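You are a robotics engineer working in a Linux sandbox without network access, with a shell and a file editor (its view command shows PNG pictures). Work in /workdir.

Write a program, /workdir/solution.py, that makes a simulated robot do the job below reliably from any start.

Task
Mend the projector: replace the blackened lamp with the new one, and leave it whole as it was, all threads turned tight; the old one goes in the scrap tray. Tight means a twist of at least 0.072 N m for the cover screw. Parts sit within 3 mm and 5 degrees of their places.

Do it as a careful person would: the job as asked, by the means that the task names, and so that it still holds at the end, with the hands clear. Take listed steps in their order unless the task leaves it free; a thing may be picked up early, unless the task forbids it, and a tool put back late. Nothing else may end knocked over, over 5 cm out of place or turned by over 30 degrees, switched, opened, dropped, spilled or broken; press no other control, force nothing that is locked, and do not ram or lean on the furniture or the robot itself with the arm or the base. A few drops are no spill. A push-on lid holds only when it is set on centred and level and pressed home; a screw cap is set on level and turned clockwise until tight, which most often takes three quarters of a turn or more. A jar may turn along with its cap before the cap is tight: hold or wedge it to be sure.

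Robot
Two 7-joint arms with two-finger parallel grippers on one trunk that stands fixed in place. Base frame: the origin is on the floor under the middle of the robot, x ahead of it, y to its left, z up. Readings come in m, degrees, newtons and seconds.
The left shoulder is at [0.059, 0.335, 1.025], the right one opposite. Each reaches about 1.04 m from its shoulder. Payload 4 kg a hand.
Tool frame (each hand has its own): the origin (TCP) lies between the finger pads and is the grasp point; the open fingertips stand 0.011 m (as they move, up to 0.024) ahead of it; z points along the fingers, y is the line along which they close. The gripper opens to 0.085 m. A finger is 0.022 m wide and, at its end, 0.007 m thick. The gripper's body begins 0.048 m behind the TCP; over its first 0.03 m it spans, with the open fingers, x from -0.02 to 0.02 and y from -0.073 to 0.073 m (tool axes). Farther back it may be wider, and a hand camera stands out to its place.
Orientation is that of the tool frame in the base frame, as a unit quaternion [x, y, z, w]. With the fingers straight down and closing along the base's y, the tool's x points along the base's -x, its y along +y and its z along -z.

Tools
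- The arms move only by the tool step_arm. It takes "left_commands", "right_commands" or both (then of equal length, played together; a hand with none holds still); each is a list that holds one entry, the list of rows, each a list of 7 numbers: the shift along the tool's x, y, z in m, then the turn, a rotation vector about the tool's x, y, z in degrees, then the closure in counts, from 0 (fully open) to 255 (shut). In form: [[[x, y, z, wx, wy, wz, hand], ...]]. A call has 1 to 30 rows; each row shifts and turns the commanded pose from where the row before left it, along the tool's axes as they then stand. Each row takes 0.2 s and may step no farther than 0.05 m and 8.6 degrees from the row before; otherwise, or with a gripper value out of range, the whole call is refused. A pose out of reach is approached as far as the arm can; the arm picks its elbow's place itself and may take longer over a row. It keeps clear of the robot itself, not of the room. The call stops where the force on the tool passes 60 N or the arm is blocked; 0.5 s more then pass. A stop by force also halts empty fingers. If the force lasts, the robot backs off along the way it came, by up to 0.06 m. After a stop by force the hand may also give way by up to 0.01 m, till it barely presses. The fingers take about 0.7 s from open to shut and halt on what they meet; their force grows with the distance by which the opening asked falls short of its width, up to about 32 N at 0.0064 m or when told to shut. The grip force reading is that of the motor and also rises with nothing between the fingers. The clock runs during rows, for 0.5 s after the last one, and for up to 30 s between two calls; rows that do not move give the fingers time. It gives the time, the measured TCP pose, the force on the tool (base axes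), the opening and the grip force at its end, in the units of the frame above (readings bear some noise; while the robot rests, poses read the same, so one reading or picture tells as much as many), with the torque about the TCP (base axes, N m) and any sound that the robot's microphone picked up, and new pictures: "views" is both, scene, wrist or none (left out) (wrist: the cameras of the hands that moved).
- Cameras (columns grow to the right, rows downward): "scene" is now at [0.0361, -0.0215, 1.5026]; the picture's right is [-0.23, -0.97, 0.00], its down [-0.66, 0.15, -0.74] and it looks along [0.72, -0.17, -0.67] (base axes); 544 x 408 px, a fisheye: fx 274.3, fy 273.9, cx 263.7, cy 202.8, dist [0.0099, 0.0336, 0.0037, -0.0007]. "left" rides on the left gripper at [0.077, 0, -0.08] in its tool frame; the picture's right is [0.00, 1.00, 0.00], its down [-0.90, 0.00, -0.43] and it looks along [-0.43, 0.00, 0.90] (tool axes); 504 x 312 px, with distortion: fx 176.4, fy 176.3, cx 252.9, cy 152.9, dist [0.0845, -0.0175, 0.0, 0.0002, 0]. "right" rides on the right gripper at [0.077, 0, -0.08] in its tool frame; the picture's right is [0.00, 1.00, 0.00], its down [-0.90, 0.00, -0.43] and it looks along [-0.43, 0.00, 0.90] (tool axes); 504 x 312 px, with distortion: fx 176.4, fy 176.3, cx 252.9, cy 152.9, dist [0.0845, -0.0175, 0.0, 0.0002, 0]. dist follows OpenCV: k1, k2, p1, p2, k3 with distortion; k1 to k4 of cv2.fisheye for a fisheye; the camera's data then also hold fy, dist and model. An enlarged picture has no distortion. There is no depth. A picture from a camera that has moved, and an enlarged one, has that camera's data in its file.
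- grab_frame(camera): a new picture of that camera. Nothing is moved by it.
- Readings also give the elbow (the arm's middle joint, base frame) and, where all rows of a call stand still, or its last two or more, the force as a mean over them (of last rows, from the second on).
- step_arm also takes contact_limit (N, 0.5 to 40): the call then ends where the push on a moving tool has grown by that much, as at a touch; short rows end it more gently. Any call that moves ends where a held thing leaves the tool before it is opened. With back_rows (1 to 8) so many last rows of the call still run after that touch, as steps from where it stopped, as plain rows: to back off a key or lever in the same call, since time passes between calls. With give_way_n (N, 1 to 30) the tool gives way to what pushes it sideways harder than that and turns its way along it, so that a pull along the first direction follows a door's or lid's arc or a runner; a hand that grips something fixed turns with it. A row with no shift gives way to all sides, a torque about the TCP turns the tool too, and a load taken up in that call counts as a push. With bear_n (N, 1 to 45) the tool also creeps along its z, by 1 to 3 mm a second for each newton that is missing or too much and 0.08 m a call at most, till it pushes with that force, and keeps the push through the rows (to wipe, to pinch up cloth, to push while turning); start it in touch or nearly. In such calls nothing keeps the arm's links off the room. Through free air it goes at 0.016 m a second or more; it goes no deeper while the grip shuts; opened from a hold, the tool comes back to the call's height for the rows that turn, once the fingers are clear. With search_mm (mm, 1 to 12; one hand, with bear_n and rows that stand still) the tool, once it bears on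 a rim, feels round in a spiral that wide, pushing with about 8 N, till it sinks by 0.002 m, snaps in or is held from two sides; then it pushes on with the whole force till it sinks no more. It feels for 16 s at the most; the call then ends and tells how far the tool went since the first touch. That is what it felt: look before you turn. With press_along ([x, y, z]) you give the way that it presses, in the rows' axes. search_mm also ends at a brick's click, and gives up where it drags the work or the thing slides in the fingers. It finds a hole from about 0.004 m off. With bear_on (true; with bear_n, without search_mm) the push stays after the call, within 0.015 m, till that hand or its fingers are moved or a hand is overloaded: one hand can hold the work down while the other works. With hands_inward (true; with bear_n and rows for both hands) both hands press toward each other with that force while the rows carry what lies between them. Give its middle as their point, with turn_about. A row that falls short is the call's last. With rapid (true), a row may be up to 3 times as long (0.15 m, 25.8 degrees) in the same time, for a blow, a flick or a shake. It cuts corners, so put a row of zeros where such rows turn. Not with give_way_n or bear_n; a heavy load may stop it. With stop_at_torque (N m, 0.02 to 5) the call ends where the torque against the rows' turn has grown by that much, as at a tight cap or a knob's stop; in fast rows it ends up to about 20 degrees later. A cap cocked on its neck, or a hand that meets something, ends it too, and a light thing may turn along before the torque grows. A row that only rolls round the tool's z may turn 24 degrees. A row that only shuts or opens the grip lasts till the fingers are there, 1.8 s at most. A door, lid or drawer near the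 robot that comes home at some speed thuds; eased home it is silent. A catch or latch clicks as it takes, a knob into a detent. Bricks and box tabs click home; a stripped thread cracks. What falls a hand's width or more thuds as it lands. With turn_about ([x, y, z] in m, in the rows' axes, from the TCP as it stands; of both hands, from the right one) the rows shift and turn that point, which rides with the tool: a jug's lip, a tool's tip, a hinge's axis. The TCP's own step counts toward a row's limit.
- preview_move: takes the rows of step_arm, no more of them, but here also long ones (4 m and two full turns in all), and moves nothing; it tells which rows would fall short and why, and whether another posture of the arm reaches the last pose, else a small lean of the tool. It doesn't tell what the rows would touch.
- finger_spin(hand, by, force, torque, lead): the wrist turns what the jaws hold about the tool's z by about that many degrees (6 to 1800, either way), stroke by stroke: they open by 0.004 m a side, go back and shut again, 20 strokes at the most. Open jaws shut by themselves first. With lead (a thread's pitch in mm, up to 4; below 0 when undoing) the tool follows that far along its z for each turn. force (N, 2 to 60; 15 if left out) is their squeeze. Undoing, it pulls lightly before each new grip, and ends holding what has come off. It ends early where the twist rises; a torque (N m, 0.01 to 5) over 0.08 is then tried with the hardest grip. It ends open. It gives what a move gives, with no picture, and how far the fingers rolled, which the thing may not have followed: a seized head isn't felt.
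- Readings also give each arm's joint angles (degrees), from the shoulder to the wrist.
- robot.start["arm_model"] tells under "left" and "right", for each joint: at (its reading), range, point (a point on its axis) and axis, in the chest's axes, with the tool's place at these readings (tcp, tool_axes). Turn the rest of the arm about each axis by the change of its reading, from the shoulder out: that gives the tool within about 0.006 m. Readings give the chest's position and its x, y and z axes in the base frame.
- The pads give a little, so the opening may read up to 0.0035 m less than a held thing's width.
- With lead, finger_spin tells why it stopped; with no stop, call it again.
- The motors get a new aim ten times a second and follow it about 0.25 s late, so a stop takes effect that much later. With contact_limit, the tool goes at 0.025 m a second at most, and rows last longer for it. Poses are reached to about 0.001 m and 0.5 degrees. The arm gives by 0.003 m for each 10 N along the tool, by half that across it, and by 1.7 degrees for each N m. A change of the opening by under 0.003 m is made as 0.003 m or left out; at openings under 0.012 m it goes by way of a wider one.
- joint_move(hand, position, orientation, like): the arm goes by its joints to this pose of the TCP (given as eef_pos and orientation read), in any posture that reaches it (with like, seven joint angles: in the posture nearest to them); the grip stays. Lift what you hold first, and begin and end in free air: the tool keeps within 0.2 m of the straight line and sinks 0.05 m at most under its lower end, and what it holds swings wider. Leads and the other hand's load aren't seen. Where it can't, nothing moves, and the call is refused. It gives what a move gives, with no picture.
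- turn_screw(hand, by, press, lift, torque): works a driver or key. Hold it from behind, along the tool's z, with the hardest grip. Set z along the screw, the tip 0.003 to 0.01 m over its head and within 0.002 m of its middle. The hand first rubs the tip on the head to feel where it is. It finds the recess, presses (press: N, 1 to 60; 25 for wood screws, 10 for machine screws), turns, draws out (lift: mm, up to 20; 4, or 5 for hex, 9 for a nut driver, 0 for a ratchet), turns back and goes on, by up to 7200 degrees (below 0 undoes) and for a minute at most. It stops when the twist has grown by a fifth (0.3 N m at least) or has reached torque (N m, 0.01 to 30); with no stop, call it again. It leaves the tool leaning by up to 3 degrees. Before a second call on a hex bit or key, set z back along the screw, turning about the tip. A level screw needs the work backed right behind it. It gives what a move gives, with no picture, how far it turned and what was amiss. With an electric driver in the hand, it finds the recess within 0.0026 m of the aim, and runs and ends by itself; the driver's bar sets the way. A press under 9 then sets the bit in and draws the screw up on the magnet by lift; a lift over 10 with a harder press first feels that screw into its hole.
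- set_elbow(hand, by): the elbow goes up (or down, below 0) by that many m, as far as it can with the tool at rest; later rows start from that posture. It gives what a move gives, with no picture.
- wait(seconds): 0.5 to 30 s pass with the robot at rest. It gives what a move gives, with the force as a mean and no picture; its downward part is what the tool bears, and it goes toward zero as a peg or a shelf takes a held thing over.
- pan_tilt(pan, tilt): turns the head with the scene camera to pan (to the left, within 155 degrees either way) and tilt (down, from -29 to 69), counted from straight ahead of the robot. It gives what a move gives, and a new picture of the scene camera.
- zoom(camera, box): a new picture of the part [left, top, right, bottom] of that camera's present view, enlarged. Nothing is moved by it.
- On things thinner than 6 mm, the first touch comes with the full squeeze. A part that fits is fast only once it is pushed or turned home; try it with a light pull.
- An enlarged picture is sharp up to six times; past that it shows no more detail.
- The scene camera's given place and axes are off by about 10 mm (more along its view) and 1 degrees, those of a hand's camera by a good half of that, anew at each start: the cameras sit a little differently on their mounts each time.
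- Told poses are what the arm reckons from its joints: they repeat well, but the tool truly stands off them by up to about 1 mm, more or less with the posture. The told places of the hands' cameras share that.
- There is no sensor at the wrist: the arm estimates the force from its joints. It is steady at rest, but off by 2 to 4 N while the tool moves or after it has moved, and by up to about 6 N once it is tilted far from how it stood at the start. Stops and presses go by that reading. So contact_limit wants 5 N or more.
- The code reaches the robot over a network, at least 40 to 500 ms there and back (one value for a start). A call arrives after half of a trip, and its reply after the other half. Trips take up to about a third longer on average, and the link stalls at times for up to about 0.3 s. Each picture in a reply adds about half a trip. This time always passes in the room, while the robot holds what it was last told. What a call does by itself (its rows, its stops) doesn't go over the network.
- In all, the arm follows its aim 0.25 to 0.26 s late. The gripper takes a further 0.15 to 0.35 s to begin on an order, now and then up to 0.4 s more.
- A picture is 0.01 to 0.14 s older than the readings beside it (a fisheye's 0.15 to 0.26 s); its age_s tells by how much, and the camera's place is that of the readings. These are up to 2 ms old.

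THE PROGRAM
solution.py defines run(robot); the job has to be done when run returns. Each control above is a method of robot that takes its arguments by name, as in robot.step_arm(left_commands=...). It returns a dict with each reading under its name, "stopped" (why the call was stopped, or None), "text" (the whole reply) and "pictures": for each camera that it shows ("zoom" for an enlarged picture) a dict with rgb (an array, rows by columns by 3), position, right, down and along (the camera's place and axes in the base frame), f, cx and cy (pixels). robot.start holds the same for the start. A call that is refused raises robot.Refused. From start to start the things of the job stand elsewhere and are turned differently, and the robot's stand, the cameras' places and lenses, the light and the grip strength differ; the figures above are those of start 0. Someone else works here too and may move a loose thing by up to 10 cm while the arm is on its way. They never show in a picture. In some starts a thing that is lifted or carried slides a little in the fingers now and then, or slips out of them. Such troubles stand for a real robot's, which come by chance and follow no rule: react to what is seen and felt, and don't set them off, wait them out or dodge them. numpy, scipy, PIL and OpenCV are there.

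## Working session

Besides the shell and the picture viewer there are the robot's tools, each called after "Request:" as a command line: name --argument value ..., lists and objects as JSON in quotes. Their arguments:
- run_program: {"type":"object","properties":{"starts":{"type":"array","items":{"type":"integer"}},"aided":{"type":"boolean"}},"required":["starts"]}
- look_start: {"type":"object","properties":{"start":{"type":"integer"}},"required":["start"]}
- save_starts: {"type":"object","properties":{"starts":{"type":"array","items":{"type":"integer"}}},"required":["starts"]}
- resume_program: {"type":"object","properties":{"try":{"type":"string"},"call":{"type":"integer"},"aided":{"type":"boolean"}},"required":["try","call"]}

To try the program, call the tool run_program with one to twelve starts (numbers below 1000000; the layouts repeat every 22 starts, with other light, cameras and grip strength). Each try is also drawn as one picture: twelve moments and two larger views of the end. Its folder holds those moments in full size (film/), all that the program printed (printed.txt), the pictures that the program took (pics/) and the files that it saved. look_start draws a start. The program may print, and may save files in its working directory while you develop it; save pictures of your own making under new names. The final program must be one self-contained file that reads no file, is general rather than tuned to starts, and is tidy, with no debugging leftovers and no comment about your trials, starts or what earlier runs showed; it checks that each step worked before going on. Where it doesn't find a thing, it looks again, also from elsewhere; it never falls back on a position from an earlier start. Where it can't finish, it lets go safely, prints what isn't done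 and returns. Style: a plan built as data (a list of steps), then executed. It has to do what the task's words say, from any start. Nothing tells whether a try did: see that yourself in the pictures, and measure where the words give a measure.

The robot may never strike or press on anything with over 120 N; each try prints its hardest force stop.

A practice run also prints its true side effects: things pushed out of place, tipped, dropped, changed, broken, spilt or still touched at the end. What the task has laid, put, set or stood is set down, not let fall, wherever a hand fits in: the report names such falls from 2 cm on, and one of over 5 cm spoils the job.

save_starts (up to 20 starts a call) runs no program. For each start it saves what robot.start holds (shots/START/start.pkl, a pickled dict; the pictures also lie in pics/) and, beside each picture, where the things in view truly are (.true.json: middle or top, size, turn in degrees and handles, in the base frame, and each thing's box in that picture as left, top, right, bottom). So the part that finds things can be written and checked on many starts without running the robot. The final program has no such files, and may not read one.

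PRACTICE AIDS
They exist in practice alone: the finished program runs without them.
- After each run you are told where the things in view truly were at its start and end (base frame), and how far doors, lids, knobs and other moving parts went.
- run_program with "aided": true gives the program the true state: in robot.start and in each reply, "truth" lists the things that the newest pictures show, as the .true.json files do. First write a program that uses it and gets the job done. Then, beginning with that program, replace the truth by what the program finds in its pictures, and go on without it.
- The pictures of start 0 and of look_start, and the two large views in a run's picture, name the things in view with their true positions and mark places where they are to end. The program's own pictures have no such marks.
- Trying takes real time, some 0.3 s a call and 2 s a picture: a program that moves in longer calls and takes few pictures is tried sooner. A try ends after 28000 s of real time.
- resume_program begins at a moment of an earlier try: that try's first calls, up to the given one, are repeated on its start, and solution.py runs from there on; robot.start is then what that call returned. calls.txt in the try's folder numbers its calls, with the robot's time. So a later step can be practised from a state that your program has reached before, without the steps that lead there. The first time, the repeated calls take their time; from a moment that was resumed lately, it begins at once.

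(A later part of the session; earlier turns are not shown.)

```bash
cd /workdir; cat src/60_plan*; cat src/20_vision*
```

```text
# ---------------------------------------------------------------------------------------------------- the plan

Step = namedtuple("Step", "task action arguments")
ATTEMPTS = 4

PLAN = [
    Step("set up the hand cameras", Job.get_ready, ()),
    Step("find the projector, the scrap tray, the screwdriver, the new lamp and the pegs", Job.survey, ()),
    Step("slide the projector within reach", Job.bring_projector_near, ()),
    Step("stand the new lamp within reach", Job.stand_ready, ("new_lamp",)),
    Step("break the cover screws loose", Job.drive_screws, (LOOSEN,)),
    Step("undo the first screw", Job.undo_screw, (0,)),
    Step("stand the first screw in its peg", Job.park_screw, (0,)),
    Step("undo the second screw", Job.undo_screw, (1,)),
    Step("stand the second screw in its peg", Job.park_screw, (1,)),
    Step("take the cover off", Job.set_aside, ("cover",)),
    Step("take the heat shield off", Job.set_aside, ("shield",)),
    Step("put the blackened lamp in the scrap tray", Job.scrap_old_lamp, ()),
    Step("fit the new lamp", Job.fit_part, ("new_lamp",)),
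    Step("put the heat shield back", Job.fit_part, ("shield",)),
    Step("put the cover back", Job.fit_part, ("cover",)),
    Step("put the first screw back and run it in", Job.run_screw_in, (0,)),
    Step("put the second screw back and run it in", Job.run_screw_in, (1,)),
    Step("tighten the cover screws", Job.drive_screws, (TIGHTEN,)),
    Step("take the hands clear", Job.withdraw, ()),
]

RETREAT = [
    Step("lift the hands", Job.recover, ()),
    Step("put away what is held", Job.put_away, ()),
    Step("empty the hands", Job.empty_hands, ()),
    Step("take the hands clear", Job.withdraw, ()),
]


def perform(job, step, refused):
    """Carry the step out, beginning it anew after a mishap, and tell whether it got done."""
    trouble = None
    for _ in range(ATTEMPTS):
        try:
            if trouble:
                job.recover()
            step.action(job, *step.arguments)
            return True
        except (Trouble, refused) as mishap:
            trouble = mishap
    print(f"Could not {step.task}: {trouble}.")
    return False


def run(robot):
    job = Job(robot)
    for number, step in enumerate(PLAN):
        if not perform(job, step, robot.Refused):
            for measure in RETREAT:
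                perform(job, measure, robot.Refused)
            print("Not done: " + "; ".join(left.task for left in PLAN[number:-1]) + ".")
            return
    print("The projector is mended.")
# ---------------------------------------------------------------------------------------------------- vision

Match = namedtuple("Match", "pose score")
FAINT_EDGE = 0.012  # a slope of brightness, per pixel, that grain alone can give
UNSEEN = -9999 - 9999j  # the pixel of a point that another thing hides


def foreign(rgb, reach):
    """For each pixel, from 0 to 1: how much its hue differs from the usual one within so many pixels."""
    hue = np.log(0.05 + cv2.GaussianBlur(rgb, (0, 0), 1))
    hue -= hue.mean(axis=2, keepdims=True)
    usual = cv2.medianBlur(np.uint8(np.clip(128.5 + 200 * hue, 0, 255)), 2 * reach + 1)
    return np.tanh(np.linalg.norm(hue - (np.float32(usual) - 128) / 200, axis=2) / 0.1)


class View:
    """An undistorted picture, with the poses of its camera and of the hand or head that took it."""

    def __init__(self, picture, hand, mount):
        self.hand, self.camera = hand, hand @ mount
        self.eye, self.axes = self.camera[:3, 3], self.camera[:3, :3]
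        self.f, self.centre = picture["f"], complex(picture["cx"], picture["cy"])
        self.rgb = picture["rgb"].astype(np.float32) / max(picture["rgb"].mean(), 1)
        self.slopes, self.in_the_way = {}, []
        self.heeded = np.ones(self.rgb.shape[:2], np.float32)

    def project(self, points):
        """Pixels as complex numbers: column + 1j * row."""
        local = (np.asarray(points) - self.eye) @ self.axes
        return self.f * (local[..., 0] + 1j * local[..., 1]) / np.maximum(local[..., 2], MM) + self.centre

    def ray(self, pixel):
        offset = (pixel - self.centre) / self.f
        return unit(self.axes @ [offset.real, offset.imag, 1])

    def shows(self, pixels, margin=0):
        rows, columns = self.rgb.shape[:2]
        return ((pixels.real >= margin) & (pixels.real <= columns - 1 - margin)
                & (pixels.imag >= margin) & (pixels.imag <= rows - 1 - margin))

    def scale(self, point):
        """Pixels per metre at that point."""
        return self.f / max((point - self.eye) @ self.axes[:, 2], MM)

    def overlook(self, shapes, pose, margin):
        """Take no notice of what lies on the shapes, or within the margin round them."""
        for shape in shapes:
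            pixels = self.project(apply(pose, shape.points))
            if abs(pixels).max() < 5000:
                hull = cv2.convexHull(np.int32([pixels.real, pixels.imag]).T.copy())
                cv2.fillConvexPoly(self.heeded, hull, 0)
                cv2.polylines(self.heeded, [hull], True, 0, 1 + min(int(2 * margin * self.scale(pose[:3, 3])), 99))

    def slope(self, tint, blur):
        """The way and steepness in which a tint falls off; for tint None, any change, with its angle doubled."""
        if (tint, blur) not in self.slopes:
            image = foreign(self.rgb, 75) if tint is FOREIGN else self.rgb @ np.float32(tint) if tint else self.rgb
            image = cv2.GaussianBlur(image, (0, 0), blur)
            fall = -(cv2.Sobel(image, -1, 1, 0) + 1j * cv2.Sobel(image, -1, 0, 1)) / 8
            if tint is None:
                square = (fall ** 2).mean(axis=2)
                fall = square / np.sqrt(np.abs(square) + 1e-12)
            self.slopes[tint, blur] = (fall * self.heeded).astype(np.complex64)
        return self.slopes[tint, blur]

    def edges(self, tint, blur):
        """The slope, with all clear edges made equally steep."""
        if (tint, -blur) not in self.slopes:
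            fall = self.slope(tint, blur)
            self.slopes[tint, -blur] = fall / np.hypot(np.abs(fall), np.float32(FAINT_EDGE / blur))
        return self.slopes[tint, -blur]


def told_axes(picture):
    return Rotation.from_matrix(np.stack([picture["right"], picture["down"], picture["along"]], axis=1)).as_matrix()


def best(matches):
    return max(matches, key=lambda match: match.score, default=Match(None, -1))


def ranked(matches):
    return sorted(matches, key=lambda match: -match.score)


def pick_up_pixels(image, pixels):
    return map_coordinates(image, [pixels.imag, pixels.real], order=1)


def outline(view, shapes, pose, spacing):
    """For each tint: points along the outline of its shapes, with their pixels and outward normals."""
    tints, points, normals = [], [], []
    for shape in shapes:
        if shape.tint is HIDES:
            continue
        corners = view.project(apply(pose, shape.points))
        hull = cv2.convexHull(np.float32([corners.real, corners.imag]).T.copy(), returnPoints=False)[:, 0]
        loop = np.array([0, 1]) if len(corners) == 2 else np.append(hull, hull[0])
        run = np.append(0, np.cumsum(np.abs(np.diff(corners[loop]))))
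        area = abs(np.sum(corners[loop[:-1]].conj() * corners[loop[1:]]).imag) / 2
        if len(corners) > 2 and not shape.solid and area < 1.7 * run[-1]:
            continue  # a patch too thin to be made out
        count = int(np.clip(run[-1] / spacing, 3, 80))
        at = np.interp((np.arange(count) + 0.5) * run[-1] / count, run, np.arange(len(loop)))
        side = np.minimum(at.astype(int), len(loop) - 2)
        a, b, share = loop[side], loop[side + 1], (at - side)[:, None]
        tints += [shape.tint] * count
        points.append(apply(pose, shape.points[a] * (1 - share) + shape.points[b] * share))
        normals.append(-1j * np.exp(1j * np.angle(corners[b] - corners[a])))
    if not tints:
        return []
    points, normals = np.vstack(points), np.concatenate(normals)
    facing = in_sight(view.eye, points, [(shapes, pose)])
    pixels = np.where(in_sight(view.eye, points, view.in_the_way), view.project(points), UNSEEN)
    groups = {tint: facing & [tint == other for other in tints] for tint in dict.fromkeys(tints)}
    return [(tint, points[group], pixels[group], normals[group]) for tint, group in groups.items() if group.any()]


def agreement(slope, normals, tint):
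    return (slope * np.conj(normals if tint else normals ** 2)).real


def score(view, shapes, pose):
    """How well the picture's edges run along the outline: 0 by chance, 1 at best, and less if little of it shows."""
    votes, shown, total = 0, 0, 0
    for tint, _, pixels, normals in outline(view, shapes, pose, 3):
        seen = view.shows(pixels, 2)
        votes += agreement(pick_up_pixels(view.edges(tint, 1.2), pixels[seen]), normals[seen], tint).sum()
        shown, total = shown + seen.sum(), total + len(pixels)
    return float(votes / max(shown, 0.4 * total, 25))


def slide(view, shapes, pose, reach, blur, normal=Z):
    """The best match that is found by shifting the pose up to reach, in a plane with that normal."""
    middle = apply(pose, middle_of(shapes))
    span = int(reach * view.scale(middle)) + 2
    rows, columns = view.rgb.shape[:2]
    votes, count = np.zeros((2 * span + 1, 2 * span + 1), np.float32), 0
    for tint, _, pixels, normals in outline(view, shapes, pose, 2.5 * blur):
        edges = view.edges(tint, blur)
        count += len(pixels)
        for pixel, weight in zip(np.round(pixels), np.conj(normals if tint else normals ** 2).astype(np.complex64)):
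            top, left = int(pixel.imag) - span, int(pixel.real) - span
            r0, r1 = max(top, 0), min(top + 2 * span + 1, rows)
            c0, c1 = max(left, 0), min(left + 2 * span + 1, columns)
            if r0 < r1 and c0 < c1:
                votes[r0 - top:r1 - top, c0 - left:c1 - left] += (edges[r0:r1, c0:c1] * weight).real
    row, column = np.unravel_index(votes.argmax(), votes.shape)
    ray = view.ray(view.project(middle) + complex(column - span, row - span))
    moved = view.eye + ray * ((middle - view.eye) @ normal) / (ray @ normal)
    return Match(shifted(pose, moved - middle), float(votes.max()) / max(count, 15))


def fit(views, shapes, pose, slack, reaches=(6, 4, 3, 2, 1.5), pivot=None):
    """Draw the outline onto the nearest edges, looking for them less far in each round."""
    moved = np.zeros(6)
    for reach in reaches:
        about = apply(pose, middle_of(shapes)) if pivot is None else pivot
        steps = np.arange(-reach - 0.5, reach + 0.6, 0.5)
        levers, gaps = [np.zeros((0, 6))], [np.zeros(0)]
        for view in views:
            for tint, points, pixels, normals in outline(view, shapes, pose, 4):
                line = pixels[:, None] + steps * normals[:, None]
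                steep = agreement(pick_up_pixels(view.slope(tint, 1.2), line), normals[:, None], tint)
                peak = steep[:, 1:-1].argmax(axis=1) + 1
                before, best, after = (steep[np.arange(len(peak)), peak + k] for k in (-1, 0, 1))
                gap = steps[peak] + 0.25 * (before - after) / np.minimum(before - 2 * best + after, -1e-9)
                good = (best > FAINT_EDGE) & (best >= np.maximum(before, after)) & view.shows(pixels, reach + 2)
                offset = (pixels - view.centre) / view.f
                push = np.stack([normals.real, normals.imag, -(offset * np.conj(normals)).real], axis=1) @ view.axes.T
                push *= (view.f / np.maximum((points - view.eye) @ view.axes[:, 2], MM))[:, None]
                levers.append(np.hstack([push, np.cross(points - about, push)])[good] @ slack)
                gaps.append(gap[good])
        levers, gaps, step = np.vstack(levers), np.concatenate(gaps), np.zeros(6)
        for _ in range(5):
            weights = 1 / (1 + (3 * (gaps - levers @ step) / reach) ** 2)
            step = np.linalg.solve((levers.T * weights) @ levers + np.eye(6), (levers.T * weights) @ gaps - moved)
        moved += step
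        shift, spin = np.split(slack @ step, 2)
        pose = shifted(turned_about(pose, about, np.degrees(spin)), shift)
    return Match(pose, float(np.mean([score(view, shapes, pose) for view in views])))


def locate(view, shapes, guesses, reach, slack):
    """The best match within reach of one of the guesses, the likeliest first; slack gives a pose's freedom."""
    blur = float(np.clip(round(1.5 * MM * view.scale(guesses[0][:3, 3])), 1, 3))
    rough = ranked(slide(view, shapes, guess, reach, blur) for guess in guesses)
    return best(fit([view], shapes, pose, slack(pose)) for pose in [guesses[0]] + [match.pose for match in rough[:3]])


def spots_round(centre, radius, spacing):
    ticks = spacing * np.arange(-int(radius / spacing), int(radius / spacing) + 1)
    return centre + np.dstack([*np.meshgrid(ticks, ticks), np.zeros((len(ticks),) * 2)])


def sightings(views, part, shapes, centre, radius):
    """Rough matches for a part that rests within radius of a spot, best first.  The last view is the widest."""
    size, found = radius_of(shapes), []
    spacing = max(0.5 * size, 0.07)
    for spot in spots_round(centre, radius + spacing / 2, spacing).reshape(-1, 3):
        poses = part.poses_at(spot)
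        middle = apply(poses[0], part.middle)
        margins = [(size + spacing / 2) * view.scale(middle) for view in views[:-1]] + [0]
        view = next((v for v, margin in zip(views, margins) if v.shows(v.project(middle), margin)), None)
        if not view or distance(spot, centre) > radius + spacing / 2:
            continue
        if part.share_in_sight(poses[0], view.eye, view.in_the_way) > 0.3:
            blur = float(np.clip(round(0.06 * size * view.scale(middle)), 1, 3))
            hidden, view.in_the_way = view.in_the_way, []
            matches = ranked(slide(view, shapes, pose, 0.6 * spacing, blur) for pose in poses)
            found += [(match, view) for match in matches[:2]]
            view.in_the_way = hidden
    found.sort(key=lambda pair: -pair[0].score)
    fitted = [fit([view], shapes, match.pose, part.slack(match.pose), (8, 6, 4, 3, 2)) for match, view in found[:16]]
    distinct = []
    for match in ranked(fitted):
        if all(distance(match.pose[:3, 3], other.pose[:3, 3]) > 0.03 for other in distinct):
            distinct.append(match)
    return distinct


def specks(view, size):
    """The pixels where something so many pixels wide stands out from its surroundings, each with how much it does."""
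    image = np.uint8(np.clip(50 * np.log(0.02 + view.rgb) + 160, 0, 255))
    odd = np.tanh(cv2.absdiff(cv2.medianBlur(image, 3), cv2.medianBlur(image, 4 * size + 1)).max(axis=2) / 10)
    merit = cv2.GaussianBlur(odd, (0, 0), size / 4) - 1.5 * cv2.GaussianBlur(odd, (0, 0), size)
    peaks = (merit == cv2.dilate(merit, np.ones((2 * size, 2 * size)))) & (merit * view.heeded > 0.1)
    pixels = np.argwhere(peaks) @ [1j, 1]
    return list(zip(merit[peaks] * view.shows(pixels, size), pixels))


def bare_room(view, spots, sample):
    """For a grid of spots: how many cells it is to the rim of the plain surface that most of the sample lies on."""
    pixels, image = view.project(spots), np.log(0.02 + cv2.GaussianBlur(view.rgb, (0, 0), 1))
    colours = np.dstack([pick_up_pixels(image[..., channel], pixels) for channel in range(3)])
    edges = pick_up_pixels(np.abs(view.slope(None, 1)), pixels)

    def alike(some, colour, tolerance=0.12):
        return (np.ptp(some - colour, axis=-1) < tolerance) & (abs(some[..., 1] - colour[1]) < 0.35)

    sample = sample & alike(colours, max(colours[sample][::10], key=lambda one: alike(colours[sample], one).sum()))
    usual = np.median(colours[sample], axis=0)
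    grain = np.percentile(np.ptp(colours[sample] - usual, axis=-1), 30)
    bare = view.shows(pixels, 3) & alike(colours, usual, 0.015 + 4.3 * grain)
    bare &= edges < 0.02 + 3 * np.median(edges[sample])
    patches = cv2.connectedComponents(cv2.erode(np.uint8(bare), np.ones((3, 3))), connectivity=4)[1]
    return 1 + cv2.distanceTransform(np.uint8((patches > 0) & np.isin(patches, patches[sample])), cv2.DIST_L2, 5)
```

```bash
cd /workdir; cat dev/hooks.py; cat build.sh smoke.sh resume.sh lg.sh; ls runs | tail -20; ls dev
```

```text
# ======== DEV HOOKS
import builtins, time, os, traceback
from PIL import Image
np.set_printoptions(precision=4,suppress=True,linewidth=200)
T0=time.time(); STATE={'t':0,'truth':{},'n':0,'calls':0,'last':{}}
def log(*a):
    with open('log.txt','a') as f: builtins.print('%5.0f c%d'%(STATE['t'],STATE['calls']),*a,file=f)
def print(*a): builtins.print(*[str(x)[:110] for x in a]); log(*a)
class Proxy:
    def __init__(s,r): s.r=r; s.start=r.start; s.Refused=r.Refused
    def __getattr__(s,n):
        f=getattr(s.r,n)
        def g(**k):
            try: r=f(**k)
            except s.Refused as e: log('    REFUSED',n,str(e)[:150]); raise
            STATE['calls']+=1; STATE['t']=r.get('t',STATE['t'])
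            if 't' in r and 'left_eef_pos' in r: STATE['last']=r
            if r.get('truth'):
                STATE['truth']={}
                for t in r['truth']:
                    if 'centre' in t: STATE['truth'].setdefault(t['name'],[]).append(t)
            if n=='step_arm':
                h='left' if 'left_commands' in k else 'right'
                ex=' | '.join(l for l in r['text'].split('\n') if not l.startswith(('left_','right_','t:','chest','head','right joints','left joints','stopped')))
                o={a:b for a,b in k.items() if 'commands' not in a and a!='press_along'}
                if VERBOSE or STATE.get('more',0)>0 or r['stopped'] or ex.strip() or 'bear_n' in k:
                    log('   ',h,len(k[h+'_commands'][0]),o,r[h+'_eef_pos'],'F',r[h+'_contact_force'],'T',r[h+'_ft_torque'][2],'w',r[h+'_gripper_width'],'g',r[h+'_grip_force'],'j',[round(a) for a in r[h+'_joint angles']],(r['stopped'] or '')[:70],ex[:200])
            if n=='step_arm': STATE['more']=2 if 'bear_n' in k and len(k[h+'_commands'][0])>10 else STATE.get('more',0)-1
            if n=='joint_move': log('    JOINT_MOVE',r[k['hand']+'_joint angles'])
            if n=='set_elbow': log('    ELBOW',STATE['j'][k['hand']],r[k['hand']+'_joint angles'],r['stopped'])
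            if 'left_joint angles' in r: STATE['j']={h:r[h+'_joint angles'] for h in('left','right')}
            if n=='preview_move': log('    preview',r['text'][:120])
            if n=='zoom': STATE['pic']=r['pictures']['zoom']
            return r
        return g
VERBOSE=False
TN={'projector':('projector',(-.0595,0,.0028)),'new lamp':('lamp',(0,0,.0285)),'blackened lamp':('blackened lamp',(0,0,.0285)),'scrap tray':('scrap tray',(0,0,.0125)),'screwdriver':('stubby screwdriver',(-.0028,0,.0477)),'heat shield':('heat shield',(0,0,.033)),'cover':('lamp cover',(0,0,.0358))}
def versus(part,pose):
    if pose is not None and part.name=='pair of pegs' and 'projector board' in STATE['truth']:
        b=STATE['truth']['projector board'][0]; return 'err %s yaw %.1f/%s'%(((pose[:3,3]-apply(frame([*b['centre'][:2],.76])@turn(b['yaw']*Z),[.0722,.085,0]))*1000).round(1),yaw_of(pose),b['yaw'])
    if pose is not None and part.name=='cover screw':
        c=apply(pose,-.00175*Z); return 'tilt %.0f axis %.0f true %s'%(angle_between(pose[:3,2],Z),bearing(pose[:3,2]),[(((c-t['centre'])*1000).round(1).tolist(),t['yaw'],t['tilt']) for t in STATE['truth'].get('cover screw',[]) if t['tilt']>10 or distance(t['centre'],c)<.02])
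    if pose is None or part.name not in TN: return ''
    n,c=TN[part.name]; t=STATE['truth'].get(n)
    if not t: return 'no truth'
    t=t[0]; return 'err %s yaw %.1f/%s tilt %.1f/%s'%(((apply(pose,c)-t['centre'])*1000).round(1),wrapped(yaw_of(pose)),t['yaw'],angle_between(pose[:3,2],Z),t['tilt'])
def keep(view,shapes,pose,tag):
    im=view.raw.copy(); STATE['n']+=1
    if pose is not None:
        for t,_,px,n in outline(view,shapes,pose,5):
            for u in px:
                if abs(u)<3000: cv2.circle(im,(int(round(u.real)),int(round(u.imag))),0,(0,255,0),-1)
    n='v%03d_%s'%(STATE['n'],tag.replace(' ','')); Image.fromarray(im).save(n+'.jpg',quality=90)
    import pickle; pickle.dump(dict(pic=view.pic,hand=view.hand,camera=view.camera,pose=pose,truth=STATE['truth']),open(n+'.pkl','wb')); return n[:4]
_vi=View.__init__
def vi(s,p,h,m): _vi(s,p,h,m); s.raw=p['rgb']; s.pic=p; STATE['view']=s
View.__init__=vi
_loc=locate
def locate(view,shapes,*a):
    m=_loc(view,shapes,*a); STATE['loc']=(view,shapes,m); STATE['locs']=(STATE.get('locs',[])+[STATE['loc']])[-4:]; return m
_fit=fit
def fit(views,*a,**k):
    m=_fit(views,*a,**k); STATE.setdefault('fits',[]).append(m.score); return m
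def wrap(cls,name,after=None,before=None):
    f=getattr(cls,name)
    def g(s,*a,**k):
        if before: before(s,*a)
        r=f(s,*a,**k)
        if after: after(s,r,*a)
        return r
    setattr(cls,name,g)
def a_ex(s,m,arm,part,guess,*a,**k):
    v,sh,_=[l for l in STATE['locs'] if l[2] is m][0]; log('  examine',arm.name,part.name,keep(v,sh,m.pose,part.name),'score %.2f'%m.score,m.pose[:3,3],'d %.2f'%distance(v.eye,m.pose[:3,3]),versus(part,m.pose))
wrap(Bench,'examine',a_ex)
def b_cg(arm): STATE['grip']=arm.grip; STATE['fits']=[]
def a_cg(arm,r):
    v=STATE['view']; D=inverse(STATE['grip'])@arm.grip; p=arm.held
    log('  grip',p.name,keep(v,p.shapes,v.hand@arm.grip,'grip'),'sc %.2f'%max(STATE['fits']),'moved',((arm.grip-STATE['grip'])[:3,3]*1000).round(1),'turn',turn_of(arm.grip@inverse(STATE['grip'])).round(1),'w',arm.opening,'new',versus(p,v.hand@arm.grip))
wrap(Arm,'check_grip',a_cg,b_cg)
wrap(Head,'calibrate',lambda s,r,sh,p:log('  head',keep(STATE['view'],[],None,'head'),(s.mount[:3,3]*1000).round(1),turn_of(s.mount).round(2),'%.2f'%STATE['fits'][-1]))
wrap(Bench,'check_seat',lambda s,r,arm,part:log('  seat',part.name,keep(STATE['view'],part.shapes,part.pose,'seat'),np.round(STATE['fits'][-3:],2),versus(part,part.pose)))
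wrap(Job,'best_swing',lambda s,r,arm,screw,way,lead:log('  swing',arm.name,s.screws.index(screw),'radial %.0f'%arm.bearing_to(s.hole_of(screw)),'gate',GATEWAYS.index(r.gateway),'merit %.0f entry %.0f start %.0f angle %.0f'%(r.merit,r.entry,r.start,r.angle),'w',arm.opening,'tilt %.0f'%angle_between(s.driver_over(arm,screw,0,0)[:3,2],-Z)))
wrap(Arm,'calibrate',lambda s,r:log('  mount',s.name,((inverse(CAMERA_MOUNT)@s.mount)[:3,3]*1000).round(1),turn_of(inverse(CAMERA_MOUNT)@s.mount).round(2),'%.2f'%STATE['fits'][-1]))
_si=sightings
def sightings(views,part,*a):
    t=time.time(); r=_si(views,part,*a); log('  sightings',part.name,'%.1fs'%(time.time()-t),keep(views[-1],part.shapes,r[0].pose if r else None,'wide'),[(round(m.score,2),apply(m.pose,part.middle).round(3).tolist()) for m in r[:3]],versus(part,r[0].pose) if r else ''); return r
def hand(arm,p): return '%s %s tilt %.0f posture %s'%(arm.name,p[:3,3],angle_between(p[:3,2],-Z),np.round(arm.posture(p),3))
_ap=Bench.approach
def ap(s,thing,plan,look):
    def p():
        o=plan(); log('  plan',thing.name,'cost %.1f'%o.cost,hand(o.arm,o.pose if not o.arm.held else o.pose@inverse(o.arm.grip))); return o
    return _ap(s,thing,p,look)
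Bench.approach=ap
wrap(Bench,'take',lambda s,arm,part,*a:log('  taken',part.name,'w',arm.opening,'g',STATE['last'][arm.name+'_grip_force'],'j',STATE['last'][arm.name+'_joint angles']))
wrap(Bench,'free_places',lambda s,r,part,*a:log('  spots',keep(STATE['view'],[],None,'spots'),len(r),list(dict.fromkeys(tuple(apply(p,part.middle)[:2].round(2).tolist()) for p in r))))
wrap(Bench,'push_home',lambda s,r,arm,home,p:log('  home',((arm.pose@arm.grip-home)[:3,3]*1000).round(1)),lambda s,arm,home,p:log('  touched',((arm.pose@arm.grip-home)[:3,3]*1000).round(1),hand(arm,arm.pose)))
def tscrew(job,screw):
    h=job.hole_of(screw); return [(t['yaw'],t['tilt'],t['foot_top_z'][1],((np.array(t['centre'])-h)[:2]*1000).round(1).tolist()) for t in STATE['truth'].get('cover screw',[]) if distance(t['centre'][:2],h[:2])<.02]
def a_sl(s,r,screw):
    v,sh,m=STATE['loc']; log('  slots',s.screws.index(screw),keep(v,sh,m.pose,'slots'),'score %.2f'%m.score,'bearing %.1f'%((r+yaw_of(s.projector.pose))%90),'off',((m.pose[:2,3]-s.hole_of(screw)[:2])*1000).round(1),'true',[t[0]%90 for t in tscrew(s,screw)],tscrew(s,screw))
wrap(Job,'slots_of',a_sl)
wrap(Job,'spin',lambda s,r,screw,way,st:log('  spin',s.screws.index(screw),way,len(st),'height %.1f hold %s seated %.1f'%(r[0]*1000,r[1],screw.seated*1000)))
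def tscrews(at): return [(((np.array(t['centre'])-at)*1000).round(1).tolist(),t['yaw'],t['tilt']) for t in STATE['truth'].get('cover screw',[]) if distance(t['centre'],at)<.03]
def a_sh(s,m,arm,shapes,pose,*a):
    if shapes is CROSS: return
    v,sh,_=STATE['loc']; tag='head' if shapes is HEAD_TOP else 'mouth'; log('  '+tag,keep(v,sh,m.pose,tag),'score %.2f'%m.score,'off',((m.pose-pose)[:3,3]*1000).round(1),'true',tscrews(apply(m.pose,-.00175*Z)))
wrap(Job,'see',a_sh)
wrap(Bench,'note_table',None,lambda s,h:log('  table %.4f was %.4f'%(h,s.table)))
wrap(Job,'take_screw',lambda s,arm,*a:log('  pinched w',arm.opening,'g',STATE['last'][arm.name+'_grip_force'],hand(arm,arm.pose)))
_td=Arm.touch_down
def td(arm,*a):
    r=_td(arm,*a); j=STATE['job']
    if isinstance(arm.held,Screw):
        P=arm.pose@arm.grip; log('  screw at',[((P-k.mouth)[:3,3]*1000).round(1).tolist() for k in(arm.held.hole,arm.held.peg) if distance(P[:3,3],k.mouth[:3,3])<.03],'tilt %.1f'%angle_between(P[:3,2],Z))
    return r
Arm.touch_down=td
import pickle,base64,zlib
PARTS=['projector','leaflet','tray','driver','new_lamp','old_lamp','shield','cover','pegs']
class Pk(pickle.Pickler):
    def persistent_id(s,o):
        j=STATE['job']
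        if o is j.arms[0].robot: return 'robot'
        for n in PARTS:
            if o is getattr(j,n): return n
        for i,a in enumerate(j.arms):
            if o is a: return 'arm%d'%i
        for n in list(globals()):
            if n.startswith('BY_') and o is globals()[n]: return n
        for i,c in enumerate(j.screws):
            for k,v in(('',c),('.hole',c.hole),('.peg',c.peg)):
                if o is v: return 'screws[%d]%s'%(i,k)
def snapshot(job,name):
    import io
    d=dict(job={k:v for k,v in vars(job).items() if k not in PARTS+['arms','parts','screws','head']},head=job.head.mount,screws=[{k:v for k,v in vars(s).items() if k in('socket','slots','driven','seated','pose','origin','lost_at')} for s in job.screws],
      arms=[{k:({a:b for a,b in v.items() if a!='rgb'} if k=='lens' else v) for k,v in vars(a).items() if k!='chain'} for a in job.arms],
      parts={n:{k:v for k,v in vars(getattr(job,n)).items() if k in('pose','origin','lost_at','give')} for n in PARTS},calls=STATE['calls'],v=1)
    f=io.BytesIO(); Pk(f).dump(d); open('snap_%s_c%d.pkl'%(name,STATE['calls']),'wb').write(f.getvalue())
def restore(job,blob):
    import io
    class U(pickle.Unpickler):
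        def persistent_load(s,n): return job.arms[0].robot if n=='robot' else job.arms[int(n[3])] if n.startswith('arm') else globals()[n] if n.startswith('BY_') else eval('job.'+n,dict(job=job))
    d=U(io.BytesIO(blob)).load(); vars(job).update(d['job']); job.head.mount=d['head']
    for s,v in zip(job.screws,d['screws']): vars(s).update(v)
    for a,v in zip(job.arms,d['arms']): vars(a).update(v)
    for n,v in d['parts'].items(): vars(getattr(job,n)).update(v)
    STATE['calls']=d['calls']
    for c in job.screws:
        if c.socket: c.pose=c.socket.thing.pose@c.socket.places[0]
        elif c.pose is None and not job.holder(c) and d.get('v',0)<1 and globals().get('LOST_IN'): c.lost_at=getattr(c,LOST_IN).mouth[:3,3]
MODEL={'arm_model': {'left': {'at': [-12.52, 21.29, -35.29, 82.82, 12.2, 79.58, 156.92], 'range': [[-175.0, 175.0], [-126.0, 126.0], [-175.0, 175.0], [2.0, 145.0], [-175.0, 175.0], [-117.0, 117.0], [-175.0, 175.0]], 'point': [[0.06, 0.33, -0.1284], [0.0588, 0.3352, 0.0], [0.132, 0.358, 0.196], [0.2043, 0.3688, 0.3934], [0.3908, 0.2824, 0.3577], [0.4866, 0.2414, 0.3389], [0.4869, 0.2407, 0.1715]], 'axis': [[0.0, 0.0, -1.0], [-0.2168, 0.9762, 0.0], [0.3544, 0.0787, 0.9318], [0.3486, 0.9135, -0.2098], [0.9052, -0.3862, -0.1775], [0.3921, 0.9199, -0.0019], [0.0024, -0.003, -1.0]], 'slides': [False, False, False, False, False, False, False], 'tcp': [0.4873, 0.2403, 0.0294], 'tool_axes': [[-1.0, 0.0001, -0.0024], [0.0001, 1.0, -0.0031], [0.0024, -0.003, -1.0]]}, 'right': {'at': [1.68, 16.34, -32.42, 79.4, 8.65, 86.79, 146.54], 'range': [[-175.0, 175.0], [-126.0, 126.0], [-175.0, 175.0], [2.0, 145.0], [-175.0, 175.0], [-117.0, 117.0], [-175.0, 175.0]], 'point': [[0.06, -0.33, -0.1284], [0.0602, -0.3354, 0.0], [0.1195, -0.34, 0.2019], [0.1752, -0.333, 0.4047], [0.3452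, -0.2127, 0.3938], [0.4333, -0.1542, 0.3878], [0.433, -0.154, 0.2203]], 'axis': [[0.0, 0.0, 1.0], [-0.0293, 0.9996, 0.0], [-0.2811, -0.0082, -0.9596], [-0.5389, 0.8287, 0.1508], [-0.8322, -0.5516, 0.0569], [-0.5524, 0.8336, 0.0006], [0.001, 0.0, 1.0]], 'slides': [False, False, False, False, False, False, False], 'tcp': [0.4329, -0.154, 0.0783], 'tool_axes': [[-1.0, -0.0014, 0.001], [-0.0014, 1.0, 0.0], [-0.001, 0.0, -1.0]]}}}
RESUME=None; EXPERIMENT=None
_ji=Job.__init__
def ji(s,robot):
    if RESUME:
        r=robot.pan_tilt(pan=0,tilt=45); r.update(MODEL); r['pictures'].update(left=None,right=None); robot.start=r
    _ji(s,robot); STATE['job']=s
    if RESUME:
        restore(s,zlib.decompress(base64.b64decode(RESUME))); STATE['calls']+=1
        for a in s.arms: a.read(r)
Job.__init__=ji
_run=run
def run(robot):
    global PLAN
    def mk(i,st):
        def act(job,*a):
            log('STEP',i,st.task,'real %.0f'%(time.time()-T0)); snapshot(job,'%02d'%i)
            try: getattr(job,st.action.__name__)(*a)
            except (Trouble,robot.Refused) as e: log('TROUBLE',e,[f.name for f in traceback.extract_tb(e.__traceback__) if f.name!='g'][1:]); snapshot(job,'trouble'); raise
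        return st._replace(action=act)
    PLAN=[mk(i,s) for i,s in enumerate(PLAN) if KEEP(i)]
    try:
        _run(Proxy(robot))
        if EXPERIMENT: EXPERIMENT(STATE['job'])
    except Exception as e: log(traceback.format_exc()); builtins.print('CRASH',repr(e)[:100])
    log('END real %.0f'%(time.time()-T0))
KEEP=lambda i:True
_sp=specks
def specks(view,size):
    r=_sp(view,size); raw=view.raw; view.raw=raw.copy()
    for m,p in r:
        if m: cv2.circle(view.raw,(int(p.real),int(p.imag)),size+3,(0,255,0)); cv2.putText(view.raw,'%.2f'%m,(int(p.real)+size+3,int(p.imag)),0,.4,(255,255,0))
    tr=[view.project(t['centre']) for t in STATE['truth'].get('cover screw',[]) if t['tilt']>10]
    log('  specks',keep(view,[],None,'specks'),size,[round(float(m),2) for m,p in sorted(r,key=lambda x:-x[0])[:5]],'true',[[round(float(m),2) for m,p in r if abs(p-t)<size] for t in tr if view.shows(t)]); return r
#!/bin/bash
# ./build.sh final | ./build.sh dev ['extra python']
cd /workdir; cat src/*.py > solution.py
if [ "$1" = dev ]; then cat dev/hooks.py >> solution.py; echo -e "$2" >> solution.py; fi
python3 -m py_compile solution.py && wc -l solution.py
#!/bin/bash
mkdir -p /tmp/smoke; cd /tmp/smoke; rm -f *; python3 -m pyflakes /workdir/solution.py 2>/dev/null | grep -i undefined; python3 - <<'PY'
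import runpy,pickle
class R:
    start=pickle.load(open('/workdir/shots/0/start.pkl','rb'))
    class Refused(Exception): pass
    def __getattr__(s,n):
        def f(**k): raise SystemExit('smoke ok: first call '+n)
        return f
runpy.run_path('/workdir/solution.py')['run'](R())
PY
#!/bin/bash
# resume.sh SNAPFILE 'extra python' : dev build that restores the snapshot
cd /workdir; b=$(python3 -c "import zlib,base64,sys;print(base64.b64encode(zlib.compress(open('$1','rb').read())).decode())")
n=$(basename $1 | sed -E 's/snap_0?([0-9]+)_.*/\1/'); case $n in snap*) n=99;; esac
./build.sh dev "RESUME='$b'\nKEEP=lambda i:i>=$n\n$2"
#!/bin/bash
# lg.sh RUN START FROMPATTERN [grep -v pattern] [head]
sed -n "/$3/,\$p" /workdir/runs/$1_start$2/log.txt | grep -Ev "${4:-sightings}" | sed -E 's/ stopped in row ([0-9]+) \((left|right) hand\): the force on the tool.*/ TOUCH \1/; s/  +/ /g' | cut -c1-${W:-190} | head -${5:-60}
055_start19
056_start19
057_start19
058_start19
059_start19
060_start19
061_start19
062_start19
063_start0
063_start1
063_start10
063_start11
063_start2
063_start3
063_start4
063_start5
063_start6
063_start7
063_start8
063_start9
ana.py
b1.py
b2.py
b3.py
b4.py
b5.py
b6.py
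b7.py
b8.py
b9.py
ba.py
base.py
c1.py
c10.py
c11.py
c12.py
c13.py
c14.py
c2.py
c3.py
c4.py
c5.py
c6.py
c7.py
c8.py
c9.py
ca.py
cal0.npy
cal028.pkl
cb.py
cc.py
cd.py
e1.py
e10.py
e11.py
e12.py
e13.py
e14.py
e15.py
e16.py
e17.py
e18.py
e19.py
e2.py
e20.py
e21.py
e3.py
e4.py
e5.py
e6.py
e7.py
e8.py
e9.py
ed.py
fing.npz
fing.py
g1.py
g2.py
h1.py
h2.py
h3.py
hd.py
hd2.py
hd3.py
hooks.py
kin.py
lay.pkl
mod.py
off.py
s1.py
slips.py
t1.py
t2.py
t3.py
t4.py
t5.py
td.py
tour.py
w1.py
w2.py
x1.py
x10.py
x11.py
x12.py
x13.py
x2.py
x3.py
x4.py
x5.py
x6.py
x7.py
x8.py
x9.py
y1.py
y2.py
y3.py
z1.py
z2.py
z3.py
z4.py
z5.py
z6.py
z8.py
```

```bash
cd /workdir; grep -H TROUBLE runs/063_start*/log.txt | sed 's/runs\/063_//; s/log.txt://' | cut -c1-170 | awk '{print}' | head -70
```

```text
start0/ 1053 c567 TROUBLE the fingertips do not come down beside the screw ['run_screw_in', 'move_screw', 'take_screw']
start0/ 1323 c707 TROUBLE the fingertips do not come down beside the screw ['run_screw_in', 'move_screw', 'take_screw']
start1/  168 c105 TROUBLE the screwdriver slipped out of the fingers ['drive_screws', 'take_driver', 'take', 'feel_to', 'play', 'read']
start1/  220 c143 TROUBLE the screwdriver slipped out of the fingers ['drive_screws', 'drive', 'turn_joints', 'joint_move', 'read']
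start1/  234 c153 TROUBLE no hand can take the screwdriver to its place ['drive_screws', 'put_driver_back', 'carry', 'take', 'seize', 'ap', 'approach', 'p', 'plan', 'chea
start1/  236 c155 TROUBLE no hand can take the screwdriver to its place ['drive_screws', 'put_driver_back', 'carry', 'take', 'seize', 'ap', 'approach', 'p', 'plan', 'chea
start10/  337 c194 TROUBLE the screwdriver slipped out of the fingers ['drive_screws', 'drive', 'turn_joints', 'joint_move', 'read']
start10/  563 c351 TROUBLE found no screwdriver ['drive_screws', 'put_driver_back', 'find', 'search']
start10/  747 c472 TROUBLE no hand can take the screwdriver to its place ['drive_screws', 'put_driver_back', 'carry', 'take', 'seize', 'ap', 'approach', 'p', 'plan', 'che
start10/  750 c474 TROUBLE no hand can take the screwdriver to its place ['drive_screws', 'put_driver_back', 'carry', 'take', 'seize', 'ap', 'approach', 'p', 'plan', 'che
start11/ 1273 c726 TROUBLE the screw is not in its hole ['run_screw_in', 'move_screw', 'check_socket']
start11/ 1613 c998 TROUBLE the fingertips do not come down beside the screw ['run_screw_in', 'move_screw', 'take_screw']
start11/ 1675 c1047 TROUBLE no hand can take the screw to its place ['run_screw_in', 'move_screw', 'take_screw', 'ap', 'approach', 'p', 'plan', 'cheapest']
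start11/ 1714 c1054 TROUBLE no hand can take the screw to its place ['run_screw_in', 'move_screw', 'lay_screw', 'take_screw', 'ap', 'approach', 'p', 'plan', 'cheapest']
start3/  151 c103 TROUBLE the screwdriver slipped out of the fingers ['drive_screws', 'drive', 'turn_joints', 'joint_move', 'read']
start3/ 1135 c641 TROUBLE the heat shield slipped out of the fingers ['fit_part', 'carry', 'take', 'move', 'play', 'read']
start3/ 2029 c1169 TROUBLE the screwdriver slipped out of the fingers ['drive_screws', 'drive', 'turn_joints', 'joint_move', 'read']
start3/ 2069 c1190 TROUBLE no hand can take the screwdriver to its place ['drive_screws', 'put_driver_back', 'carry', 'take', 'seize', 'ap', 'approach', 'p', 'plan', 'che
start3/ 2072 c1192 TROUBLE no hand can take the screwdriver to its place ['drive_screws', 'put_driver_back', 'carry', 'take', 'seize', 'ap', 'approach', 'p', 'plan', 'che
start3/ 2076 c1194 TROUBLE no hand can take the screwdriver to its place ['drive_screws', 'put_driver_back', 'carry', 'take', 'seize', 'ap', 'approach', 'p', 'plan', 'che
start4/ 1273 c689 TROUBLE the cover screw slipped out of the fingers ['run_screw_in', 'move_screw', 'insert_screw', 'ap', 'approach', 'go', 'travel', 'move', 'play', 'rea
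start4/ 1811 c1026 TROUBLE the screwdriver slipped out of the fingers ['drive_screws', 'take_driver', 'take', 'move', 'play', 'read']
start5/ 1315 c771 TROUBLE the fingertips do not come down beside the screw ['run_screw_in', 'move_screw', 'take_screw']
start5/ 1338 c786 TROUBLE the fingertips do not come down beside the screw ['run_screw_in', 'move_screw', 'take_screw']
start5/ 1360 c801 TROUBLE the fingertips do not come down beside the screw ['run_screw_in', 'move_screw', 'take_screw']
start5/ 1384 c816 TROUBLE the fingertips do not come down beside the screw ['run_screw_in', 'move_screw', 'take_screw']
start6/ 1052 c606 TROUBLE the fingertips do not come down beside the screw ['run_screw_in', 'move_screw', 'take_screw']
start6/ 1423 c827 TROUBLE the screw is not in its hole ['run_screw_in', 'move_screw', 'check_socket']
start6/ 1641 c962 TROUBLE the fingertips do not come down beside the screw ['run_screw_in', 'move_screw', 'take_screw']
start6/ 1664 c977 TROUBLE the fingertips do not come down beside the screw ['run_screw_in', 'move_screw', 'take_screw']
start6/ 1688 c992 TROUBLE the fingertips do not come down beside the screw ['run_screw_in', 'move_screw', 'take_screw']
start7/ 1180 c571 TROUBLE the fingertips do not come down beside the screw ['run_screw_in', 'move_screw', 'take_screw']
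start7/ 1207 c587 TROUBLE the fingers did not get the screw ['run_screw_in', 'move_screw', 'take_screw']
start7/ 1235 c602 TROUBLE the fingertips do not come down beside the screw ['run_screw_in', 'move_screw', 'take_screw']
start7/ 1263 c618 TROUBLE the fingers did not get the screw ['run_screw_in', 'move_screw', 'take_screw']
start8/  735 c396 TROUBLE the cover slipped out of the fingers ['set_aside', 'carry', 'put', 'go', 'travel', 'move', 'play', 'read']
start8/ 1874 c1018 TROUBLE the screwdriver slipped out of the fingers ['drive_screws', 'put_driver_back', 'carry', 'put', 'go', 'travel', 'move', 'play', 'read']
start8/ 2223 c1204 TROUBLE the screwdriver slipped out of the fingers ['drive_screws', 'put_driver_back', 'carry', 'put', 'go', 'travel', 'move', 'play', 'read']
start8/ 2487 c1369 TROUBLE found no screwdriver ['drive_screws', 'put_driver_back', 'find', 'search']
start8/ 2735 c1532 TROUBLE found no screwdriver ['drive_screws', 'put_driver_back', 'find', 'search']
```

```bash
cd /workdir; W=220 ./lg.sh 063 11 'STEP 15' 'sightings|specks' 50
```

```text
 1001 c578 STEP 15 put the first screw back and run it in real 1324
 1001 c578 plan pair of pegs cost 3.0 right [ 0.753 -0.2563 0.7871] tilt 20 posture [ 0.643 60.644 52.968 73.328]
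 1014 c583 examine right pair of pegs v087 score 0.69 [ 0.7521 -0.2798 0.7608] d 0.16 err [-0.3 -0.6 0.8] yaw -92.2/-92.0
 1014 c584 head v088 score 0.94 off [1.3 0.1 0. ] true [([-0.3, 1.0, -0.0], 179.0, 0)]
 1022 c588 right 26 {'contact_limit': 6} [0.7547, -0.2569, 0.7865] F [0.4, -0.6, 1.2] T 0.24 w 0.0145 g 0.3 j [-6, 62, -10, 58, -11, 52, 67] TOUCH 15
 1026 c590 pinched w 0.0089 g 28.7 right [ 0.7548 -0.2571 0.7988] tilt 20 posture [ 0.647 60.033 54.589 72.001]
 1026 c590 plan projector cost 1.0 right [ 0.6767 -0.0097 0.9141] tilt 20 posture [ 0.666 52.825 67.523 66.471]
 1030 c593 examine right projector v089 score 0.98 [0.6683 0.0283 0.808 ] d 0.24 err [-0.4 0.1 0.8] yaw -98.9/-100.0 tilt 0.0/0
 1030 c594 mouth v090 score 0.79 off [-0. 0.6 0. ] true []
 1039 c600 right 19 {'contact_limit': 6} [0.6773, -0.0091, 0.9134] F [-0.9, 1.0, 0.1] T 0.1 w 0.0089 g 28.8 j [14, 54, -15, 51, -6, 66, 61] TOUCH 13
 1039 c600 screw at [[-0.3, 0.8, 2.1]] tilt 0.2
 1044 c605 examine right projector v091 score 0.99 [0.6685 0.0282 0.808 ] d 0.24 err [-0.2 -0. 0.8] yaw -99.0/-100.0 tilt 0.0/0
 1044 c606 head v092 score 0.95 off [-0.5 0. 0. ] true [([-0.2, 0.2, -0.3], -160.0, 0)]
 1044 c606 plan projector cost 4.3 right [ 0.6775 -0.0103 0.908 ] tilt 1 posture [ 0.722 65.175 92.386 0. ]
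 1050 c610 examine right projector v093 score 0.98 [0.6683 0.0286 0.808 ] d 0.23 err [-0.4 0.4 0.8] yaw -99.0/-100.0 tilt 0.0/0
 1058 c613 right 26 {'contact_limit': 6} [0.6731, 0.0106, 0.9078] F [0.5, 1.2, 0.3] T 0.12 w 0.0 g 19.3 j [29, 66, 2, 20, -2, 93, -1] TOUCH 20
 1169 c655 right 26 {'contact_limit': 6} [0.6776, -0.0102, 0.9118] F [1.0, 0.1, -0.9] T 0.27 w 0.0 g 18.4 j [32, 64, 24, 24, -21, 93, 6] TOUCH 15
 1173 c658 spin 0 -1 7 height 0.0 hold True seated 4.0
 1173 c658 plan projector cost 1.0 right [ 0.6253 -0.0389 0.9457] tilt 10 posture [ 0.627 42.253 64.156 2.791]
 1177 c662 examine right projector v094 score 0.99 [0.6677 0.0276 0.808 ] d 0.23 err [-0.7 -0.7 0.8] yaw -99.4/-100.0 tilt 0.0/0
 1177 c663 head v095 score 0.87 off [0.1 1. 0. ] true [([0.4, -0.1, -3.3], -162.0, 0)]
 1177 c663 plan projector cost 1.0 right [ 0.6337 -0.0525 0.9457] tilt 10 posture [ 0.631 42.905 65.427 21.818]
 1179 c665 examine right projector v096 score 0.99 [0.668 0.0275 0.808 ] d 0.23 err [-0.4 -0.8 0.8] yaw -99.3/-100.0 tilt 0.0/0
 1179 c666 slots 0 v097 score 0.83 bearing 17.5 off [0.3 0.8] true [18.0] [(-162.0, 0, 0.887, [0.1, 0.9])]
 1179 c666 plan projector cost 4.2 right [ 0.6767 -0.011 0.908 ] tilt 1 posture [ 0.721 64.799 91.93 0. ]
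 1183 c670 examine right projector v098 score 0.98 [0.6679 0.0277 0.808 ] d 0.23 err [-0.5 -0.5 0.8] yaw -99.3/-100.0 tilt 0.0/0
 1191 c673 right 26 {'contact_limit': 6} [0.6719, 0.0099, 0.908] F [0.6, 1.1, 2.3] T 0.17 w 0.0 g 19.0 j [33, 65, 22, 22, -20, 93, 3] TOUCH 19
 1224 c691 right 26 {'contact_limit': 6} [0.6762, -0.0107, 0.9118] F [-1.6, 0.0, -0.6] T 0.2 w 0.0 g 18.9 j [32, 64, 25, 25, -23, 92, 6] TOUCH 16
 1227 c694 spin 0 -1 1 height -0.2 hold True seated 4.0
 1227 c694 plan projector cost 1.0 right [ 0.6246 -0.0398 0.9457] tilt 10 posture [ 0.626 42.103 64.016 2.849]
 1231 c698 examine right projector v099 score 0.99 [0.6678 0.0276 0.808 ] d 0.23 err [-0.5 -0.7 0.8] yaw -99.3/-100.0 tilt 0.0/0
 1231 c699 slots 0 v100 score 0.85 bearing 16.8 off [0.1 1. ] true [17.0] [(-163.0, 0, 0.887, [0.3, 0.8])]
 1231 c699 STEP 16 put the second screw back and run it in real 1590
 1231 c699 plan pair of pegs cost 3.3 right [ 0.7514 -0.3021 0.7871] tilt 20 posture [ 0.644 60.784 54.495 77.346]
 1238 c703 examine right pair of pegs v101 score 0.69 [ 0.7524 -0.2805 0.7608] d 0.16 err [ 0. -1.3 0.8] yaw -92.4/-92.0
 1238 c704 head v102 score 0.94 off [-0. -0.3 0. ] true [([-0.5, 1.3, -0.0], 13.0, 0)]
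 1246 c708 right 26 {'contact_limit': 6} [0.7516, -0.3038, 0.7852] F [0.8, 0.6, -0.2] T 0.19 w 0.0135 g 0.5 j [-2, 61, 9, 58, -32, 57, 83] TOUCH 16
 1253 c710 pinched w 0.0089 g 12.8 right [ 0.7515 -0.3033 0.7971] tilt 20 posture [ 0.645 60.008 55.488 76.525]
 1253 c710 plan projector cost 1.2 right [0.6591 0.0674 0.9151] tilt 20 posture [ 0.68 55.348 68.175 58.277]
 1258 c713 examine right projector v103 score 0.92 [0.668 0.0278 0.808 ] d 0.25 err [-0.3 -0.5 0.8] yaw -99.5/-100.0 tilt 0.0/0
 1258 c714 mouth v104 score 0.75 off [ 0.2 -0.1 0. ] true []
 1267 c720 right 19 {'contact_limit': 6} [0.6592, 0.0671, 0.9167] F [-0.2, -0.4, 1.7] T 0.1 w 0.0089 g 12.4 j [29, 55, 7, 46, -23, 70, 61] TOUCH 11
 1267 c720 screw at [[-0.4, -0.6, 4.4]] tilt 0.4
 1273 c725 examine right projector v105 score 0.98 [0.6683 0.0276 0.808 ] d 0.25 err [-0. -0.7 0.8] yaw -99.4/-100.0 tilt 0.0/0
 1273 c726 head v106 score 0.42 off [-3.9 -2.1 0. ] true [([1.5, 2.0, -0.3], 66.0, 37)]
 1273 c726 TROUBLE the screw is not in its hole ['run_screw_in', 'move_screw', 'check_socket']
 1276 c728 STEP 16 put the second screw back and run it in real 1636
 1276 c728 plan projector cost 1.0 right [0.6431 0.0086 0.9457] tilt 10 posture [ 0.679 51.301 76.517 49.253]
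 1279 c731 examine right projector v107 score 0.98 [0.668 0.0276 0.808 ] d 0.23 err [-0.3 -0.7 0.8] yaw -99.4/-100.0 tilt 0.0/0
 1279 c732 head v108 score 0.50 off [-3.2 -1.4 0. ] true [([1.1, 1.3, -0.3], 66.0, 37)]
```

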